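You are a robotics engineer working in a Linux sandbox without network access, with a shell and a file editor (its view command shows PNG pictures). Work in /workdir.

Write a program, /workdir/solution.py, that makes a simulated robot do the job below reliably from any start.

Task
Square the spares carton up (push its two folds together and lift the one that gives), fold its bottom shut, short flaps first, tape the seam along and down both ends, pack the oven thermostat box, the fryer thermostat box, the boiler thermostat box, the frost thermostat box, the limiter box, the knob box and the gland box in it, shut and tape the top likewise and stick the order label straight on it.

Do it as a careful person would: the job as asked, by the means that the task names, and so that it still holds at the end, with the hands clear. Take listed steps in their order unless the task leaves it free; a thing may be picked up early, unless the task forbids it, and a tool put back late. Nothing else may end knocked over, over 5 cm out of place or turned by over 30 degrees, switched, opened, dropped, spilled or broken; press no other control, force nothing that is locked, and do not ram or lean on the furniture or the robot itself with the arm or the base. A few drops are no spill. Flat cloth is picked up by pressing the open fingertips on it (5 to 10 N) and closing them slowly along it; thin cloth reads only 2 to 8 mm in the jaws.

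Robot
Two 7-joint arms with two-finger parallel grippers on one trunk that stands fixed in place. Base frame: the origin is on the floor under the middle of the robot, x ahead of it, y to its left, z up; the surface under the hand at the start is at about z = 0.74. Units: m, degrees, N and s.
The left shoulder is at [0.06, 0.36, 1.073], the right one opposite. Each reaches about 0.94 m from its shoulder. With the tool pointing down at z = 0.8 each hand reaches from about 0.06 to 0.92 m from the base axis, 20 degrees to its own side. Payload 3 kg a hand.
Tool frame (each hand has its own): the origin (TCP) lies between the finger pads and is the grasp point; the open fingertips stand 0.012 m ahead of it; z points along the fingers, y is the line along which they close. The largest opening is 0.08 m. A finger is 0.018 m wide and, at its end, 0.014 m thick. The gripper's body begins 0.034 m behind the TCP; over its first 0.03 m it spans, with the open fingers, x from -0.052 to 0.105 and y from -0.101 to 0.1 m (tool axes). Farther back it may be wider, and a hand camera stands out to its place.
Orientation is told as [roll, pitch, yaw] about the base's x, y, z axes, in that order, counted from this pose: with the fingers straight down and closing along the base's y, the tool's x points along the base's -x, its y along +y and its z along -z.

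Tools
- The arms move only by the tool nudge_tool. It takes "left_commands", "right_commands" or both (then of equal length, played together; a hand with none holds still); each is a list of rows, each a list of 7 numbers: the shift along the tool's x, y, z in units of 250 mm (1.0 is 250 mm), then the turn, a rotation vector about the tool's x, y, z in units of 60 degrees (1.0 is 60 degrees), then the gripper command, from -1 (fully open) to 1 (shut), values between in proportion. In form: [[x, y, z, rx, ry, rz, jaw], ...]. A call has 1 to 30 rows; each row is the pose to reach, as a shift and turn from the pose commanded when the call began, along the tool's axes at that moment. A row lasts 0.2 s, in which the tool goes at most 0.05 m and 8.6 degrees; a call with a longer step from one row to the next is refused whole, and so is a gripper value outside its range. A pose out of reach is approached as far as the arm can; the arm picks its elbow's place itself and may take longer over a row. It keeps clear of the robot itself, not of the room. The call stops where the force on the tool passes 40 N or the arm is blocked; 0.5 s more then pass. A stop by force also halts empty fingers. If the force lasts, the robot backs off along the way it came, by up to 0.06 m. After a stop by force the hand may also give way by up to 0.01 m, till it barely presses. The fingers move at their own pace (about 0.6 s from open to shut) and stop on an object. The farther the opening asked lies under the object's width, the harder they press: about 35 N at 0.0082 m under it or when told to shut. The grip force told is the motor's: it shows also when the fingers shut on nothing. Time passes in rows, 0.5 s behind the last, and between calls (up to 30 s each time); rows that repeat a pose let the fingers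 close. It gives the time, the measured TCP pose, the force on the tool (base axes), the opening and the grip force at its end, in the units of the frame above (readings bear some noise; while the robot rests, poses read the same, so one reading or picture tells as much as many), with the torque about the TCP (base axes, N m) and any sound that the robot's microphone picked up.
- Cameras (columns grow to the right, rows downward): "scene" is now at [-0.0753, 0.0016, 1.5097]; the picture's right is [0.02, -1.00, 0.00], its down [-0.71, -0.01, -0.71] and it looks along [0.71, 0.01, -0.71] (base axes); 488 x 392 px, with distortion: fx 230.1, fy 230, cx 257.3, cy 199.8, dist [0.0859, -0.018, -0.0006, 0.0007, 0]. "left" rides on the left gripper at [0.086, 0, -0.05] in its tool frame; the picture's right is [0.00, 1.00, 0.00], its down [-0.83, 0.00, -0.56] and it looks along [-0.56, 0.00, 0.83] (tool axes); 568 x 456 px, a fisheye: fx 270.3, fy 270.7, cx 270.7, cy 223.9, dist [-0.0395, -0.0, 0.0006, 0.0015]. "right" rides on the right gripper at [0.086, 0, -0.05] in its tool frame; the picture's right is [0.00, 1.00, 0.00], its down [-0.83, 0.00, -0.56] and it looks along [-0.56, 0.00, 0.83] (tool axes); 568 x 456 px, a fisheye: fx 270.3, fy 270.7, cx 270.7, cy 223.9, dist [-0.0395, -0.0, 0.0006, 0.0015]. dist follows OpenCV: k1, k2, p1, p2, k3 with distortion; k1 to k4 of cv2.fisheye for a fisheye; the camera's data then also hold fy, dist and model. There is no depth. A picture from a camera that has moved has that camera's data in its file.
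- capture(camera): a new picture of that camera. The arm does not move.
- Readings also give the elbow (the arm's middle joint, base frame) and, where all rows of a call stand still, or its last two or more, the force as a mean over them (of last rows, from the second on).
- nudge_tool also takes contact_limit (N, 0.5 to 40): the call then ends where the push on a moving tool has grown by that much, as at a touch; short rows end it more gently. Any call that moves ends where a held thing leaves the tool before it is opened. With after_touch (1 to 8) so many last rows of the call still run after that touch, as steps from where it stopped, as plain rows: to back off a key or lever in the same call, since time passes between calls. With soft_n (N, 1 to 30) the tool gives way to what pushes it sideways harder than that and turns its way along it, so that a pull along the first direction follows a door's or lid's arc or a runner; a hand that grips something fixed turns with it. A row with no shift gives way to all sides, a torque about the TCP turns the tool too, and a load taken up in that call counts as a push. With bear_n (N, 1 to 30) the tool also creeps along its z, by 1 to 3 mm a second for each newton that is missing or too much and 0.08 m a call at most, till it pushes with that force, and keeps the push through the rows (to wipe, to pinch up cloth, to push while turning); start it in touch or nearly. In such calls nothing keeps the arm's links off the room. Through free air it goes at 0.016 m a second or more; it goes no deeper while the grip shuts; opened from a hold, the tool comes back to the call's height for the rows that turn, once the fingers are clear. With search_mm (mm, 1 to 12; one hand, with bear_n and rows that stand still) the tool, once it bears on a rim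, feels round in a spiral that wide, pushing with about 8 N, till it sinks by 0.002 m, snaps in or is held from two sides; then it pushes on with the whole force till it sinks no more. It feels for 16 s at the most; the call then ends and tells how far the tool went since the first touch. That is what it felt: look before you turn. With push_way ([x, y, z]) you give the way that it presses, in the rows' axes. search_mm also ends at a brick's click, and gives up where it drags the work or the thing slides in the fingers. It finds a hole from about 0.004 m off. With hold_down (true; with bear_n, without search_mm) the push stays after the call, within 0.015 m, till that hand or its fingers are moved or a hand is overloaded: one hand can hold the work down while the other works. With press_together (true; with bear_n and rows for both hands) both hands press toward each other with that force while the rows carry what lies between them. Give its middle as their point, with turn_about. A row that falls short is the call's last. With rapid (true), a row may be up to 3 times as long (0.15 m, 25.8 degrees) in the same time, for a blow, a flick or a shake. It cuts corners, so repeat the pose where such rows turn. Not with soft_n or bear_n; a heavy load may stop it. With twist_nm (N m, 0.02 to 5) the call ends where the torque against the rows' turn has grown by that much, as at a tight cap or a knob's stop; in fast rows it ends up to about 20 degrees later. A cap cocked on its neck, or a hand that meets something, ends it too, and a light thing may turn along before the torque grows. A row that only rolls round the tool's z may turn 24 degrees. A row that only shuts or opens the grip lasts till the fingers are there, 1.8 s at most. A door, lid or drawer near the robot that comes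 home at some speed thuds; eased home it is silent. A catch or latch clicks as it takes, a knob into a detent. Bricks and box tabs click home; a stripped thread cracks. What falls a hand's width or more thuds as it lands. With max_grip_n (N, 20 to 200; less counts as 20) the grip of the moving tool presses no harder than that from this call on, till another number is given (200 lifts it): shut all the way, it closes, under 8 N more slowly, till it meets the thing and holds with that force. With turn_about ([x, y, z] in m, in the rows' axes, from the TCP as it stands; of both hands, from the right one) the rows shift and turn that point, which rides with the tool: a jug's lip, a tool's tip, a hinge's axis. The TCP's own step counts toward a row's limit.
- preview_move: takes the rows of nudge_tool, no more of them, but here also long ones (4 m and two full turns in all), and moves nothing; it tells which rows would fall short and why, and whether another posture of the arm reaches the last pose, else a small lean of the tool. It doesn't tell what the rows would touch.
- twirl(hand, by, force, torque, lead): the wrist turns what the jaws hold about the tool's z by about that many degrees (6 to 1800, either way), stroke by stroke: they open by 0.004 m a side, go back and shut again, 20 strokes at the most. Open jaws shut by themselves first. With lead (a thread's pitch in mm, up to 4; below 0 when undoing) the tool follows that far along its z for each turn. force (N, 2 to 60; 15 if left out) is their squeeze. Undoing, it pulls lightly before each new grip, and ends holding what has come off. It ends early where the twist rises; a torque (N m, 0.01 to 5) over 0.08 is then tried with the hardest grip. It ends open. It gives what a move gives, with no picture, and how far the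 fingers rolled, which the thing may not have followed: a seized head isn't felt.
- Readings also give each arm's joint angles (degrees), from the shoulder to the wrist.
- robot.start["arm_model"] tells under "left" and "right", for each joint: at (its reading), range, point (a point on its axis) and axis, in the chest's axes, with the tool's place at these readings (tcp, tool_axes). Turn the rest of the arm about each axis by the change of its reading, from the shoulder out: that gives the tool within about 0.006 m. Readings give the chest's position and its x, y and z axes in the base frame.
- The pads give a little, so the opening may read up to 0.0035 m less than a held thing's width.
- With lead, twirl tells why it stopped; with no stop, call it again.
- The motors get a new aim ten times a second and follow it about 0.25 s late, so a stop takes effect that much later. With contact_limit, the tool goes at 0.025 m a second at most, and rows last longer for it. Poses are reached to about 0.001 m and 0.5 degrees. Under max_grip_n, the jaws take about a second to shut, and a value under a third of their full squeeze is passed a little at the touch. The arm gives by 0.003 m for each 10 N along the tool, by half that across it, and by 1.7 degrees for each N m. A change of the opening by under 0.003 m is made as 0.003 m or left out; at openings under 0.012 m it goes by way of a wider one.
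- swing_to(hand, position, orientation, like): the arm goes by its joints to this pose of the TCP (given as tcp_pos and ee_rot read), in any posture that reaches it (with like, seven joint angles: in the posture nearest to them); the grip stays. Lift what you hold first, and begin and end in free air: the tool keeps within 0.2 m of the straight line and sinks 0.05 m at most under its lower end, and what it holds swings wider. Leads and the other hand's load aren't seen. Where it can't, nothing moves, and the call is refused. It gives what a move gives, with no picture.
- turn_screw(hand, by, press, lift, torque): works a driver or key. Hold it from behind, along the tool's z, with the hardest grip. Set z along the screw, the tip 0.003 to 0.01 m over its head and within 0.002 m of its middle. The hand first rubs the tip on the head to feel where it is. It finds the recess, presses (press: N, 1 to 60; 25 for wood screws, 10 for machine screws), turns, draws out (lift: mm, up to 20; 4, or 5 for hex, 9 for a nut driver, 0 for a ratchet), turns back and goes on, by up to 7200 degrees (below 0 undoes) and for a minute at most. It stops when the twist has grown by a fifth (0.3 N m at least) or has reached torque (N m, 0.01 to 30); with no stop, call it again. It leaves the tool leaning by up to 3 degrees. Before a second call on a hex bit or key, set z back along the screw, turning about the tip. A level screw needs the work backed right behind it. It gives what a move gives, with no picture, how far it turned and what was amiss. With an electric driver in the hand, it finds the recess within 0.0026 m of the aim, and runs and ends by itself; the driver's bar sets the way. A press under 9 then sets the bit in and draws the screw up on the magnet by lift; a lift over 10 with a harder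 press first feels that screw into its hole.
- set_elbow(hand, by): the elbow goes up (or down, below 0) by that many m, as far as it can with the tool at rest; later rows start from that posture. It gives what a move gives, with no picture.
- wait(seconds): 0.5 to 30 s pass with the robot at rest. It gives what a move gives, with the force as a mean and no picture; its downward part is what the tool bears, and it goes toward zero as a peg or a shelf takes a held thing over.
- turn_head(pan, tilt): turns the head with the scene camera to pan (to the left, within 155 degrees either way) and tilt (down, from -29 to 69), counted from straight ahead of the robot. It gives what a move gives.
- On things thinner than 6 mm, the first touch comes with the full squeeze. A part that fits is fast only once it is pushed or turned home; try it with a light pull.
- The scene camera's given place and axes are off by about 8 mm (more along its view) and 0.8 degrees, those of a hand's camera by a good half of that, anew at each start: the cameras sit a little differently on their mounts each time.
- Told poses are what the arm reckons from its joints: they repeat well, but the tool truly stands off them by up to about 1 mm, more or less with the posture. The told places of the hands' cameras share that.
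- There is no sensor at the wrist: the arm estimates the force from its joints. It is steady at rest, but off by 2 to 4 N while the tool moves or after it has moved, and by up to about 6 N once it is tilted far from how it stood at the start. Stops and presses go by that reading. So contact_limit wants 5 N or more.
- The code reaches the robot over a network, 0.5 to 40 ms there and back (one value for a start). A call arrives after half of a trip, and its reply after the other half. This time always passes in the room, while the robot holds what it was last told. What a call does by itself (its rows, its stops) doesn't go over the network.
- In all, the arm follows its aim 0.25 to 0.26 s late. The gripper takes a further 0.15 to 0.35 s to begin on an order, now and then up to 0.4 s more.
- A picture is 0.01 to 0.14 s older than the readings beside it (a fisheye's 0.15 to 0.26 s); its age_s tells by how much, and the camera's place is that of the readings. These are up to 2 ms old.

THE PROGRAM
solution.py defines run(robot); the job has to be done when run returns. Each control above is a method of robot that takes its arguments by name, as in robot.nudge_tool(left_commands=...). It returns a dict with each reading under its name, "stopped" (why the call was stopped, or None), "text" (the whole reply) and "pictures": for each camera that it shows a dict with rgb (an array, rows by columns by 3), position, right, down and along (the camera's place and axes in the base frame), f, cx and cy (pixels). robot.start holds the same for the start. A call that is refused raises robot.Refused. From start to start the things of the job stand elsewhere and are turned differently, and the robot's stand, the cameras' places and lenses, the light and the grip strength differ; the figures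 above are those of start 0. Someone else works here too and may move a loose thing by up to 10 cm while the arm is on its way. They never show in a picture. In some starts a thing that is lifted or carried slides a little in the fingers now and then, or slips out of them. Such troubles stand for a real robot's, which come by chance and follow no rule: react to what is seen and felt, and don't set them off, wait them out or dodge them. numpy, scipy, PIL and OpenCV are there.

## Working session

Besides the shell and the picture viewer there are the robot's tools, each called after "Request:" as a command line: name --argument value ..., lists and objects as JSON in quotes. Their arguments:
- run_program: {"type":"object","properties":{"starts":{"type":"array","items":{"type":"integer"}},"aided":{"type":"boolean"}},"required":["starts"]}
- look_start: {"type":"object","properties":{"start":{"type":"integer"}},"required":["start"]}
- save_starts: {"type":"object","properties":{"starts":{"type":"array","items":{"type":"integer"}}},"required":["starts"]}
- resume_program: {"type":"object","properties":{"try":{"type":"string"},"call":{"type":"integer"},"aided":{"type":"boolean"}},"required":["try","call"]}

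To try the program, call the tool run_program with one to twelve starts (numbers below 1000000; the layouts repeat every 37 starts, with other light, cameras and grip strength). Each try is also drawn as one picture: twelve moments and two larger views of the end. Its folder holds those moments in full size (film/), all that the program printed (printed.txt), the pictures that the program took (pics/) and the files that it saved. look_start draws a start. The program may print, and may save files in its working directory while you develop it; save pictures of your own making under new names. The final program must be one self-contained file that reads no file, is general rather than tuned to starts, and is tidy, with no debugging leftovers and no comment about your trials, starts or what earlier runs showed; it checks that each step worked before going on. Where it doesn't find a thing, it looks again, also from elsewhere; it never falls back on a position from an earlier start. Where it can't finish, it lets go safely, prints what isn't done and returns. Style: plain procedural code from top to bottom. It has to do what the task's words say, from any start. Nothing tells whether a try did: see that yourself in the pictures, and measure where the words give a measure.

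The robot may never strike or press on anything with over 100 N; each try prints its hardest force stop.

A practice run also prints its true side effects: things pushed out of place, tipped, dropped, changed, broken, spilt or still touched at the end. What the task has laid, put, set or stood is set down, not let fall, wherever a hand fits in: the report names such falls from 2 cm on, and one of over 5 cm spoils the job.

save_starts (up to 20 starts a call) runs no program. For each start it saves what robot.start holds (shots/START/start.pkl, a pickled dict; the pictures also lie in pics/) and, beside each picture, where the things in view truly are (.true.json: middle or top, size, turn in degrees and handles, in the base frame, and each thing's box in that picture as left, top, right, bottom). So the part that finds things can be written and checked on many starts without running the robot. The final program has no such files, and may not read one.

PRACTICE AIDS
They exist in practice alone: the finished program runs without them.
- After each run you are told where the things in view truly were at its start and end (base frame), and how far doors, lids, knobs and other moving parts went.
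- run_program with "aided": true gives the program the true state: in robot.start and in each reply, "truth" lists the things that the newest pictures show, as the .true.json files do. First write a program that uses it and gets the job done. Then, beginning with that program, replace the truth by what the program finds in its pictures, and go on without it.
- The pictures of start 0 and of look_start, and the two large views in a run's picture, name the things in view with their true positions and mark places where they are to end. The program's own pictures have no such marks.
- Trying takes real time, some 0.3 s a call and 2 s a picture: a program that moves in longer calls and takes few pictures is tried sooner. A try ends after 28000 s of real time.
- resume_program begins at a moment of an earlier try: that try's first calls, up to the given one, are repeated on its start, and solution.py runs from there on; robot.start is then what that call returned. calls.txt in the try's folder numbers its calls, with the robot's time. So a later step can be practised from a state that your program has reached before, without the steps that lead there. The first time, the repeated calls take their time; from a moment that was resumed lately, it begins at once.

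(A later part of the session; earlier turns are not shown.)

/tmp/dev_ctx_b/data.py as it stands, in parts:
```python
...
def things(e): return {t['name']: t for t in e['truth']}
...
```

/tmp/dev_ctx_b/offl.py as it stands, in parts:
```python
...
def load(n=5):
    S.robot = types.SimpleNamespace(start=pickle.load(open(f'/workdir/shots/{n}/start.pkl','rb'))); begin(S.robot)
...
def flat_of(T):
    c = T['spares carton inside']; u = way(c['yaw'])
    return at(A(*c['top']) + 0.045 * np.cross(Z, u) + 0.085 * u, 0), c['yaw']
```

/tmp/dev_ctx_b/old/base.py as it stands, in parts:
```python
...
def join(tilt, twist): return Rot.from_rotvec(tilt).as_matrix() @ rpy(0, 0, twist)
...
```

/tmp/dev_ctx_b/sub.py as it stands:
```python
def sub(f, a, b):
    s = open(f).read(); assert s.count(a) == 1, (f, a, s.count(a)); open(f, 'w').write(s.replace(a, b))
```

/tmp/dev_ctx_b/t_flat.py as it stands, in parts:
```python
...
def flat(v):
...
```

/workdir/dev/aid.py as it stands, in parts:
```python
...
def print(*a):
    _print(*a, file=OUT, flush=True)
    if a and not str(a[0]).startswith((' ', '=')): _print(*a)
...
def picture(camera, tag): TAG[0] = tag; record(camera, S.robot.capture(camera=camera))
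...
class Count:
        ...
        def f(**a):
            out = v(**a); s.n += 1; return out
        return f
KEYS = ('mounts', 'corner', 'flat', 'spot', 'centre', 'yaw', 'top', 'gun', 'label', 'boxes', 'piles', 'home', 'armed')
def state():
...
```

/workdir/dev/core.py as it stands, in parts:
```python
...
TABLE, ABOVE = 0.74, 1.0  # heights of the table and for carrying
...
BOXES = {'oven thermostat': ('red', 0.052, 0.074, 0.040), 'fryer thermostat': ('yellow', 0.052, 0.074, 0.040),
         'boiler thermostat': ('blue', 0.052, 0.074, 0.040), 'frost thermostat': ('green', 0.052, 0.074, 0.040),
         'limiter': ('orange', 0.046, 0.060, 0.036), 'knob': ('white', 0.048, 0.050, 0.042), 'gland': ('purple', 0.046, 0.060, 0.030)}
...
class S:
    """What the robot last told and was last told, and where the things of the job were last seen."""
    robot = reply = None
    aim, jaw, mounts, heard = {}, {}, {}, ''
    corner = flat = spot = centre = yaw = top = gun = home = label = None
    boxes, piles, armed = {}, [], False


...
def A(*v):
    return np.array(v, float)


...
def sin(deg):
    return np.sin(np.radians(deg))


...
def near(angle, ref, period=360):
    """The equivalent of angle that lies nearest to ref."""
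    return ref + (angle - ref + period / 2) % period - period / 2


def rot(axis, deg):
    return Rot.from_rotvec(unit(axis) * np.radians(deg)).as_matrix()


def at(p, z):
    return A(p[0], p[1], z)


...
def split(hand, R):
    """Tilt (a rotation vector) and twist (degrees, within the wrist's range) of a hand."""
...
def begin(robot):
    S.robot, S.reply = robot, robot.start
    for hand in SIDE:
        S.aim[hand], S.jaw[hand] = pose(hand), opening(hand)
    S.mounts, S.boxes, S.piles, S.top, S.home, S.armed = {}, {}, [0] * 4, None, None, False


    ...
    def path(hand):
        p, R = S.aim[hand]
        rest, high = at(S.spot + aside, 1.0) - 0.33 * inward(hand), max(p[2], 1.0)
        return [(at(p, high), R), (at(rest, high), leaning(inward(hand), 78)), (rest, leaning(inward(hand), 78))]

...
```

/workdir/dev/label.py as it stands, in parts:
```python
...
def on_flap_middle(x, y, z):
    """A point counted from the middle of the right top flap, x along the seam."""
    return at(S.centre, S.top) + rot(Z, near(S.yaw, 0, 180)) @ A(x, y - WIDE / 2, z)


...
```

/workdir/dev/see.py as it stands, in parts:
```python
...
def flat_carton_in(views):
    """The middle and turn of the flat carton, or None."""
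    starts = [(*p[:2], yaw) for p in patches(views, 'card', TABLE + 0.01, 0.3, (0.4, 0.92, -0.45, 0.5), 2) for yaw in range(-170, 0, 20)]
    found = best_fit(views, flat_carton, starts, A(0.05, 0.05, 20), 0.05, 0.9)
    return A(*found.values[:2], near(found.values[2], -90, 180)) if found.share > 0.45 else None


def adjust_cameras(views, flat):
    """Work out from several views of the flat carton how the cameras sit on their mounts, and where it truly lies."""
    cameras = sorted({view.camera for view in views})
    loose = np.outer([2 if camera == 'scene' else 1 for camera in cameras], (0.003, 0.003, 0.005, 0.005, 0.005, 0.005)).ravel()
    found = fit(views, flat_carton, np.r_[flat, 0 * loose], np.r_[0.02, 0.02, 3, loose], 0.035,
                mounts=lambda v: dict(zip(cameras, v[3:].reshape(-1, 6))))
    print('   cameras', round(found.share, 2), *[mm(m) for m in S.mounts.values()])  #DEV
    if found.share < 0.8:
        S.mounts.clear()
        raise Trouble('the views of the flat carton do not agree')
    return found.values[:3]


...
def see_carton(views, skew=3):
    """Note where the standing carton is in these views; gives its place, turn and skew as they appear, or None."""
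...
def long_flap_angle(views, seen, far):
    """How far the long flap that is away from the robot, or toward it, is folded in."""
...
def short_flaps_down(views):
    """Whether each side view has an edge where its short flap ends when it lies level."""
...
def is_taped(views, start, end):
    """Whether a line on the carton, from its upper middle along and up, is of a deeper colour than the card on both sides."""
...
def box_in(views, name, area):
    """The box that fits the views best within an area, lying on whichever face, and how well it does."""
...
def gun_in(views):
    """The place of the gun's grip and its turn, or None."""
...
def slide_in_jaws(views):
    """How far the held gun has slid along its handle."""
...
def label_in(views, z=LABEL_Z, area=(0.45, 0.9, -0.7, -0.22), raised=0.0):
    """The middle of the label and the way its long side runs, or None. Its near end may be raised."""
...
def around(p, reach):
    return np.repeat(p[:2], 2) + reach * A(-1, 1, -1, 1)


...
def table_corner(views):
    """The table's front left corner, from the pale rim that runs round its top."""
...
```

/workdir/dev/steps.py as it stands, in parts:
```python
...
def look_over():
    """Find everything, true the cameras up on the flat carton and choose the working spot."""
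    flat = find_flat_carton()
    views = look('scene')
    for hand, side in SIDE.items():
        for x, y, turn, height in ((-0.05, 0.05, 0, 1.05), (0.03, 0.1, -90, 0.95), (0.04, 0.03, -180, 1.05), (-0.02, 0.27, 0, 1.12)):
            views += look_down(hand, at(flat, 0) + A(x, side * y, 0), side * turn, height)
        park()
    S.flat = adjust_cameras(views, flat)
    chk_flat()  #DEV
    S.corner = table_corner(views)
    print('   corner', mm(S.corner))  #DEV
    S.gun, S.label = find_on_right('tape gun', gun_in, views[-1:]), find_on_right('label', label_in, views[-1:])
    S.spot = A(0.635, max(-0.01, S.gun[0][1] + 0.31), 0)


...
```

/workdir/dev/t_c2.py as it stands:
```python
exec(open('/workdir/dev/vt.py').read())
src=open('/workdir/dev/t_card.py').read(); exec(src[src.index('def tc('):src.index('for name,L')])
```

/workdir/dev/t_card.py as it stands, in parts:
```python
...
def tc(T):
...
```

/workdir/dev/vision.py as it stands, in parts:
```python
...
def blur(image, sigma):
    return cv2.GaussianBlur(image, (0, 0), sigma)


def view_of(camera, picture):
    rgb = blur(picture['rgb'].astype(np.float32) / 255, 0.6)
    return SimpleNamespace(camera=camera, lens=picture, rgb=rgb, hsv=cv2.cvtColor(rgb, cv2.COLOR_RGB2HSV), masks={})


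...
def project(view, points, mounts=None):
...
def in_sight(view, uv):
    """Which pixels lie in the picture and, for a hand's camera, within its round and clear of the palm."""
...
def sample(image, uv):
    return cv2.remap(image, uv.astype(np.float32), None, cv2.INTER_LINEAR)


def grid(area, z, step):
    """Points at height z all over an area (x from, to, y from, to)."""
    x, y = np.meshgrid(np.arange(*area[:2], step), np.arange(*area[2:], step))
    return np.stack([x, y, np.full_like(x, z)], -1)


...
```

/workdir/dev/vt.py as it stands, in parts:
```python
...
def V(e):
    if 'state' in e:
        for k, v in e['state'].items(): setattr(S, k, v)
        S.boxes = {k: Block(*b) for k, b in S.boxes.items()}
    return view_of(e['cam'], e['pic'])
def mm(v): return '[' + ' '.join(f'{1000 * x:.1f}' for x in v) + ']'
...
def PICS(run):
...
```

```bash
cd /workdir/dev; cat > e1.py <<'E'
from sub import sub
sub('vision.py','''    rgb = blur(picture['rgb'].astype(np.float32) / 255, 0.6)
''','''    rgb = blur(np.float32(picture['rgb'] * S.gains.get(camera, 1) / 255), 0.6)
''')
sub('core.py',"aim, jaw, mounts, heard = {}, {}, {}, ''","aim, jaw, mounts, gains, heard = {}, {}, {}, {}, ''")
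sub('core.py',"S.mounts, S.boxes, S.piles, S.top, S.home, S.armed = {}, {}, [0] * 4, None, None, False","S.mounts, S.gains, S.boxes, S.piles, S.top, S.home, S.armed = {}, {}, {}, [0] * 4, None, None, False")
sub('see.py','''def adjust_cameras(views, flat):''','''def balance_colours(views, flat):
    """Take out as much of each camera's colour cast as makes the flat carton look like card; gives the views anew."""
    points = at(flat, TABLE + 0.012) + grid((-0.08, 0.08, -0.14, 0.14), 0, 0.01)
    for camera in {view.camera for view in views}:
        shots = [(view, project(view, points)) for view in views if view.camera == camera]
        card = np.median(np.vstack([sample(view.lens['rgb'], uv)[in_sight(view, uv)] for view, uv in shots]), axis=0) + 1
        S.gains[camera] = np.clip(card, card[1] * A(1.26, 1, 0.6), card[1] * A(1.37, 1, 0.66)) / card
    return [view_of(view.camera, view.lens) for view in views]


def adjust_cameras(views, flat):''')
sub('steps.py','''    S.flat = adjust_cameras(views, flat)
''','''    views = balance_colours(views, flat)
    S.flat = adjust_cameras(views, flat)
''')
sub('aid.py',"KEYS = ('mounts', ","KEYS = ('gains', 'mounts', ")
E
PYTHONPATH=. python3 e1.py; cat > t_z.py <<'E'
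exec(open('/workdir/dev/vt.py').read())
P=dict((n,v) for n,v in PICS('114_start264') if n)
S.mounts={}; flat=flat_carton_in([P[2]]); print(flat)
vs=balance_colours([P[n] for n in (3,6,10,15,20,25,29,33,38)],flat); print(S.gains)
_f=fit; got=[]
def fit(*a,**k): r=_f(*a,**k); got.append(r); return r
S.flat=adjust_cameras(vs,flat); print(got[0].share,S.flat); fit=_f
S.gun=gun_in(vs[-1:]); print(S.gun,label_in(vs[-1:]),table_corner(vs))
for n in BOXES: print(n,box_in(vs[4:5],n,(0.44,0.97,-0.2,0.64)))
E
python3 t_z.py
cat > t_stress.py <<'E'
# t_stress.py SIGMA SEED RUNS... : all detections under other casts, exposure, blur and grain
import sys
exec(open('/workdir/dev/t_c2.py').read())
from multiprocessing import Pool
import zlib
cv2.setNumThreads(1); SIG,SEED=float(sys.argv[1]),int(sys.argv[2])
def spoil(run,L):
    rng=np.random.default_rng(zlib.crc32(run.encode())+SEED)
    K={c:(np.exp(SIG*(rng.normal(0,0.04,3)+rng.normal(0,0.16))),np.exp(SIG*rng.normal(0,0.08)),SIG*abs(rng.normal(0,0.5)),SIG*abs(rng.normal(0,2.5))) for c in('scene','left','right')}
    for e in L:
        g,gam,bl,no=K[e['cam']]; x=(e['pic']['rgb']/255.)**gam*g*255
        if bl>0.2: x=cv2.GaussianBlur(x,(0,0),bl)
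        e['pic']['rgb']=np.clip(x+rng.normal(0,no+1e-9,x.shape),0,255).astype(np.uint8)
    return K
def one(f):
    global fit, pose
    run,L=f.split('/')[-2],pickle.load(open(f,'rb')); K=spoil(run,L); R=[]; T0={}
    for e in L[:12]: T0.update(things(e))
    S.gains={}; S.mounts={}; m,yaw=flat_of(T0); fl=flat_carton_in([view_of('scene',L[0]['pic'])])
    R.append(('flat',0,fl is not None and np.linalg.norm(fl[:2]-m[:2])<0.04,''))
    vs=[view_of(e['cam'],e['pic']) for e in L[:14] if e['tag']=='look_over'][:9]
    vs=balance_colours(vs,A(*m[:2]+0.01,yaw)); gains=dict(S.gains)
    try: r=adjust_cameras(vs,A(*m[:2]+0.01,yaw+1)); R.append(('cams',0,np.linalg.norm(r[:2]-m[:2])<0.004,''))
    except Trouble: R.append(('cams',0,False,''))
    mounts=dict(S.mounts); c=table_corner(vs); c0=L[20]['state']['corner']; R.append(('corner',0,np.abs(c-c0).max()<0.012,mm(c-c0)))
    def W(e): V(e); S.gains=gains; S.mounts=mounts or S.mounts; return view_of(e['cam'],e['pic'])
    nb=0
    for i,e in enumerate(L[:-1]):
        if e['state']['flat'] is None: continue
        T=things(e); tag=e['tag']
        if tag=='square_up' and e['cam']=='left':
            s=fit([W(e),W(L[i+1])],flat_carton,S.flat,A(0.01,0.01,3),0.01); R.append(('folds',i,s.share>0.27 and np.linalg.norm(s.values[:2]-S.flat[:2])<0.012,f'{s.share:.2f}'))
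        elif tag in('find_gun','take_label'):
            v=W(e); t=T.get('red tape gun')
            if t and tag=='find_gun' and t['tilt']<5:
                g=gun_in([v]); R.append(('gun',i,bool(g) and np.linalg.norm(g[0][:2]-(A(*t['centre'])+rot(Z,t['yaw'])@A(-0.042,-0.017,0))[:2])<0.005 and abs(g[1]-t['yaw'])<2.5,str(bool(g))))
            t=T.get('order label')
            if t and tag=='take_label':
                g=label_in([v]); R.append(('label',i,bool(g) and np.linalg.norm(g[0][:2]-t['centre'][:2])<0.006,str(bool(g))))
        elif tag in('lay_label','label_on_carton'):
            v=W(e); t=T.get('order label'); t=t if t and abs(t['centre'][1]-S.centre[1])<0.1 else None
            g=label_in([v],S.top+0.006,around(on_flap_middle(0,0,0),0.08),0.016) if tag=='lay_label' else label_in([v],S.top,around(S.centre,0.1))
            if t or tag!='lay_label': R.append((tag,i,(bool(g) and np.linalg.norm(g[0][:2]-t['centre'][:2])<0.008 and abs(near(g[1]-t['yaw']-90,0,180))<2.5) if t else not g,str(bool(g))))
        elif (tag,e['cam']) in(('find_carton','left'),('stow','right')):
            T={**T,**things(L[i+1])}; t=tc(T)
            if not t: continue
            vs=[W(e),W(L[i+1])]; loose=abs(t[2]-90)>3; seen=see_carton(vs,15 if loose else 3)
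            ok=seen is not None and np.linalg.norm(seen[:2]-t[0][:2])<0.006 and abs(near(S.yaw-t[1],0,180))<2.5; R.append((tag,i,ok,str(seen is not None)))
            a={''.join(w[0] for w in n[14:].split()):x['now'] for n,x in T.items() if n.startswith('spares carton') and 'now' in x}; k='bt'[S.top<0.9]+'f'
            lg=[a[s+k] for s in 'fb' if s+k in a]; sh=[a[s+k] for s in 'lr' if s+k in a]
            if ok and tag=='find_carton' and abs(sin(S.yaw))>0.95 and lg and sh and max(lg)<80:
                R.append(('shorts',i,short_flaps_down(vs)==(min(sh)>70),str(sh)))
                an=[long_flap_angle(vs,seen,far) for far in(False,True)]; R.append(('longs',i,all(min(abs(x-y) for y in an)<7 for x in lg),f'{np.round(an)}{lg}'))
            if ok and tag=='find_carton' and lg and L[i-1]['tag']=='find_gun' and min(lg)>85: R.append(('seam',i,is_taped(vs,(-0.11,0),(0.11,0)),''))
        elif tag=='end_is_taped':
            v=W(e); end=np.sign(e['pose']['left'][0][0]-S.centre[0]); R.append(('end',i,is_taped([v],(end*0.124,-0.012),(end*0.124,-0.04)),''))
        elif tag=='tape':
            v=W(e); pose=lambda h:e['pose'][h]
            try: s=slide_in_jaws([v]); R.append(('slide',i,abs(s)<0.007,f'{s:.3f}'))
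            except Trouble: R.append(('slide',i,False,'none'))
        elif tag in('pick','find_boxes'):
            v=W(e); p,Rr=e['pose'][e['cam']]; on=lambda n:n+' box' in T and T[n+' box']['centre'][2]<0.764 and T[n+' box']['tilt']<5
            if tag=='find_boxes':
                if L[i-1]['tag']=='find_boxes' or nb>1: continue
                nb+=1; names,area=[n for n in BOXES if on(n) and T[n+' box']['centre'][1]>0.1],(0.44,0.97,-0.2,0.64)
            else: q=p+0.09*Rr[:,2]; names=[n for n in BOXES if on(n) and np.linalg.norm(A(*T[n+' box']['centre'])[:2]-q[:2])<0.04]; area=around(q,0.13)
            for n in names:
                s,b=box_in([v],n,area); t=T[n+' box']; d=np.linalg.norm(b.centre[:2]-t['centre'][:2]) if b else 1
                R.append((tag,i,s>0.5 and d<(0.005 if tag=='pick' else 0.012),f'{n[:3]}{s:.2f}/{1000*d:.0f}'))
    return run,R,K
if __name__=='__main__' and len(sys.argv)>3:
    fs=[f for pat in sys.argv[3:] for f in sorted(glob.glob(f'/workdir/runs/{pat}/log.pkl')) if __import__('os').path.getsize(f)>4e7]; N={}
    with Pool(2) as P:
        for run,R,K in P.imap(one,fs):
            for k,i,ok,s in R: N.setdefault(k,[]).append(ok)
            bad=[f'{k}{i}:{s}' for k,i,ok,s in R if not ok]
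            if bad: print(run,*bad,flush=True)
    print({k:f'{len(v)-sum(v)}/{len(v)}' for k,v in N.items()})
E
time python3 t_stress.py 0 0 '113_*' '112_*' '110_*'
```

```text
[  0.641   0.    -90.524]
{'scene': array([1.045, 1.   , 0.895]), 'right': array([1.035, 1.   , 0.914]), 'left': array([1.141, 1.   , 0.835])}
0.9875565610859729 [  0.636  -0.015 -90.151]
(array([ 0.613, -0.342,  0.   ]), np.float64(-0.24785443223223083)) (array([ 0.675, -0.486,  0.   ]), np.float64(-0.4732753665318086)) [0.46 0.59 0.  ]
oven thermostat (np.float64(1.0), Block(centre=array([0.532, 0.245, 0.   ]), yaw=np.float64(65.96715641585627), size=(0.052, 0.074, 0.04)))
fryer thermostat (np.float64(1.0), Block(centre=array([0.646, 0.264, 0.   ]), yaw=np.float64(87.02732076547022), size=(0.052, 0.074, 0.04)))
boiler thermostat (np.float64(0.96875), Block(centre=array([0.842, 0.104, 0.   ]), yaw=np.float64(126.009872592584), size=(0.052, 0.074, 0.04)))
frost thermostat (np.float64(1.0), Block(centre=array([0.595, 0.419, 0.   ]), yaw=np.float64(89.88849432679757), size=(0.052, 0.074, 0.04)))
limiter (np.float64(1.0), Block(centre=array([0.911, 0.336, 0.   ]), yaw=np.float64(95.60411442886365), size=(0.046, 0.06, 0.036)))
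knob (np.float64(1.0), Block(centre=array([0.899, 0.269, 0.   ]), yaw=np.float64(1.6240237401019344), size=(0.048, 0.05, 0.042)))
gland (np.float64(1.0), Block(centre=array([0.823, 0.191, 0.   ]), yaw=np.float64(80.1921555630704), size=(0.046, 0.06, 0.03)))
113_start73 longs79:[ 15. -10.][-8.6, 42.0]
113_start92 find_carton82:True
112_start99 longs84:[ 16. -10.][44.8]
110_start42 label124:False
110_start66 shorts81:[78.7, 78.9]
110_start67 label123:False
{'flat': '0/27', 'cams': '0/27', 'corner': '0/27', 'find_boxes': '0/371', 'gun': '0/114', 'folds': '0/27', 'find_carton': '1/630', 'slide': '0/55', 'seam': '0/18', 'end': '0/36', 'shorts': '1/170', 'longs': '2/170', 'pick': '0/252', 'stow': '0/199', 'label_on_carton': '0/75', 'label': '2/31', 'lay_label': '0/52'}
real	2m22.195s
user	4m34.761s
sys	0m5.002s
```

```bash
cd /workdir/dev; ls; wc -l *.py | tail -40
```

```text
aid.py
b.py
c1.py
cam.py
core.py
corners.pkl
cs.py
cs2.py
cs3.py
data.py
e1.py
gl.py
gun.py
head.py
job.py
label.py
lay.pkl
lg.sh
lv.py
m.py
main.py
mk.sh
mont.py
o1
o2
offl.py
old
p2.py
p3.py
pack.py
pr.sh
see.py
sm.sh
sol_114.py
steps.py
sub.py
t1.py
t2.py
t_b2.py
t_b3.py
t_box.py
t_c2.py
t_c3.py
t_c4.py
t_card.py
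t_col.py
t_fl.py
t_fl2.py
t_flat.py
t_g3.py
t_gun.py
t_j.py
t_lab.py
t_lay.py
t_pass.py
t_r.py
t_rg.py
t_st.py
t_stress.py
t_t.py
t_tail.py
t_wall.py
t_wb.py
t_z.py
tf.py
tp.py
tq.py
vision.py
vt.py
wb.pkl
x.py
   231 pack.py
   236 see.py
  1594 sol_114.py
   159 steps.py
     2 sub.py
    13 t1.py
    15 t2.py
    22 t_b2.py
    28 t_b3.py
    23 t_box.py
     2 t_c2.py
    16 t_c3.py
    18 t_c4.py
    52 t_card.py
    18 t_col.py
    13 t_fl.py
    15 t_fl2.py
    21 t_flat.py
    18 t_g3.py
    16 t_gun.py
    22 t_j.py
    29 t_lab.py
    29 t_lay.py
    12 t_pass.py
    10 t_r.py
    10 t_rg.py
    10 t_st.py
    78 t_stress.py
     9 t_t.py
    13 t_tail.py
    14 t_wall.py
    29 t_wb.py
     9 t_z.py
    15 tf.py
     9 tp.py
     5 tq.py
   204 vision.py
    35 vt.py
    18 x.py
  4331 total
```

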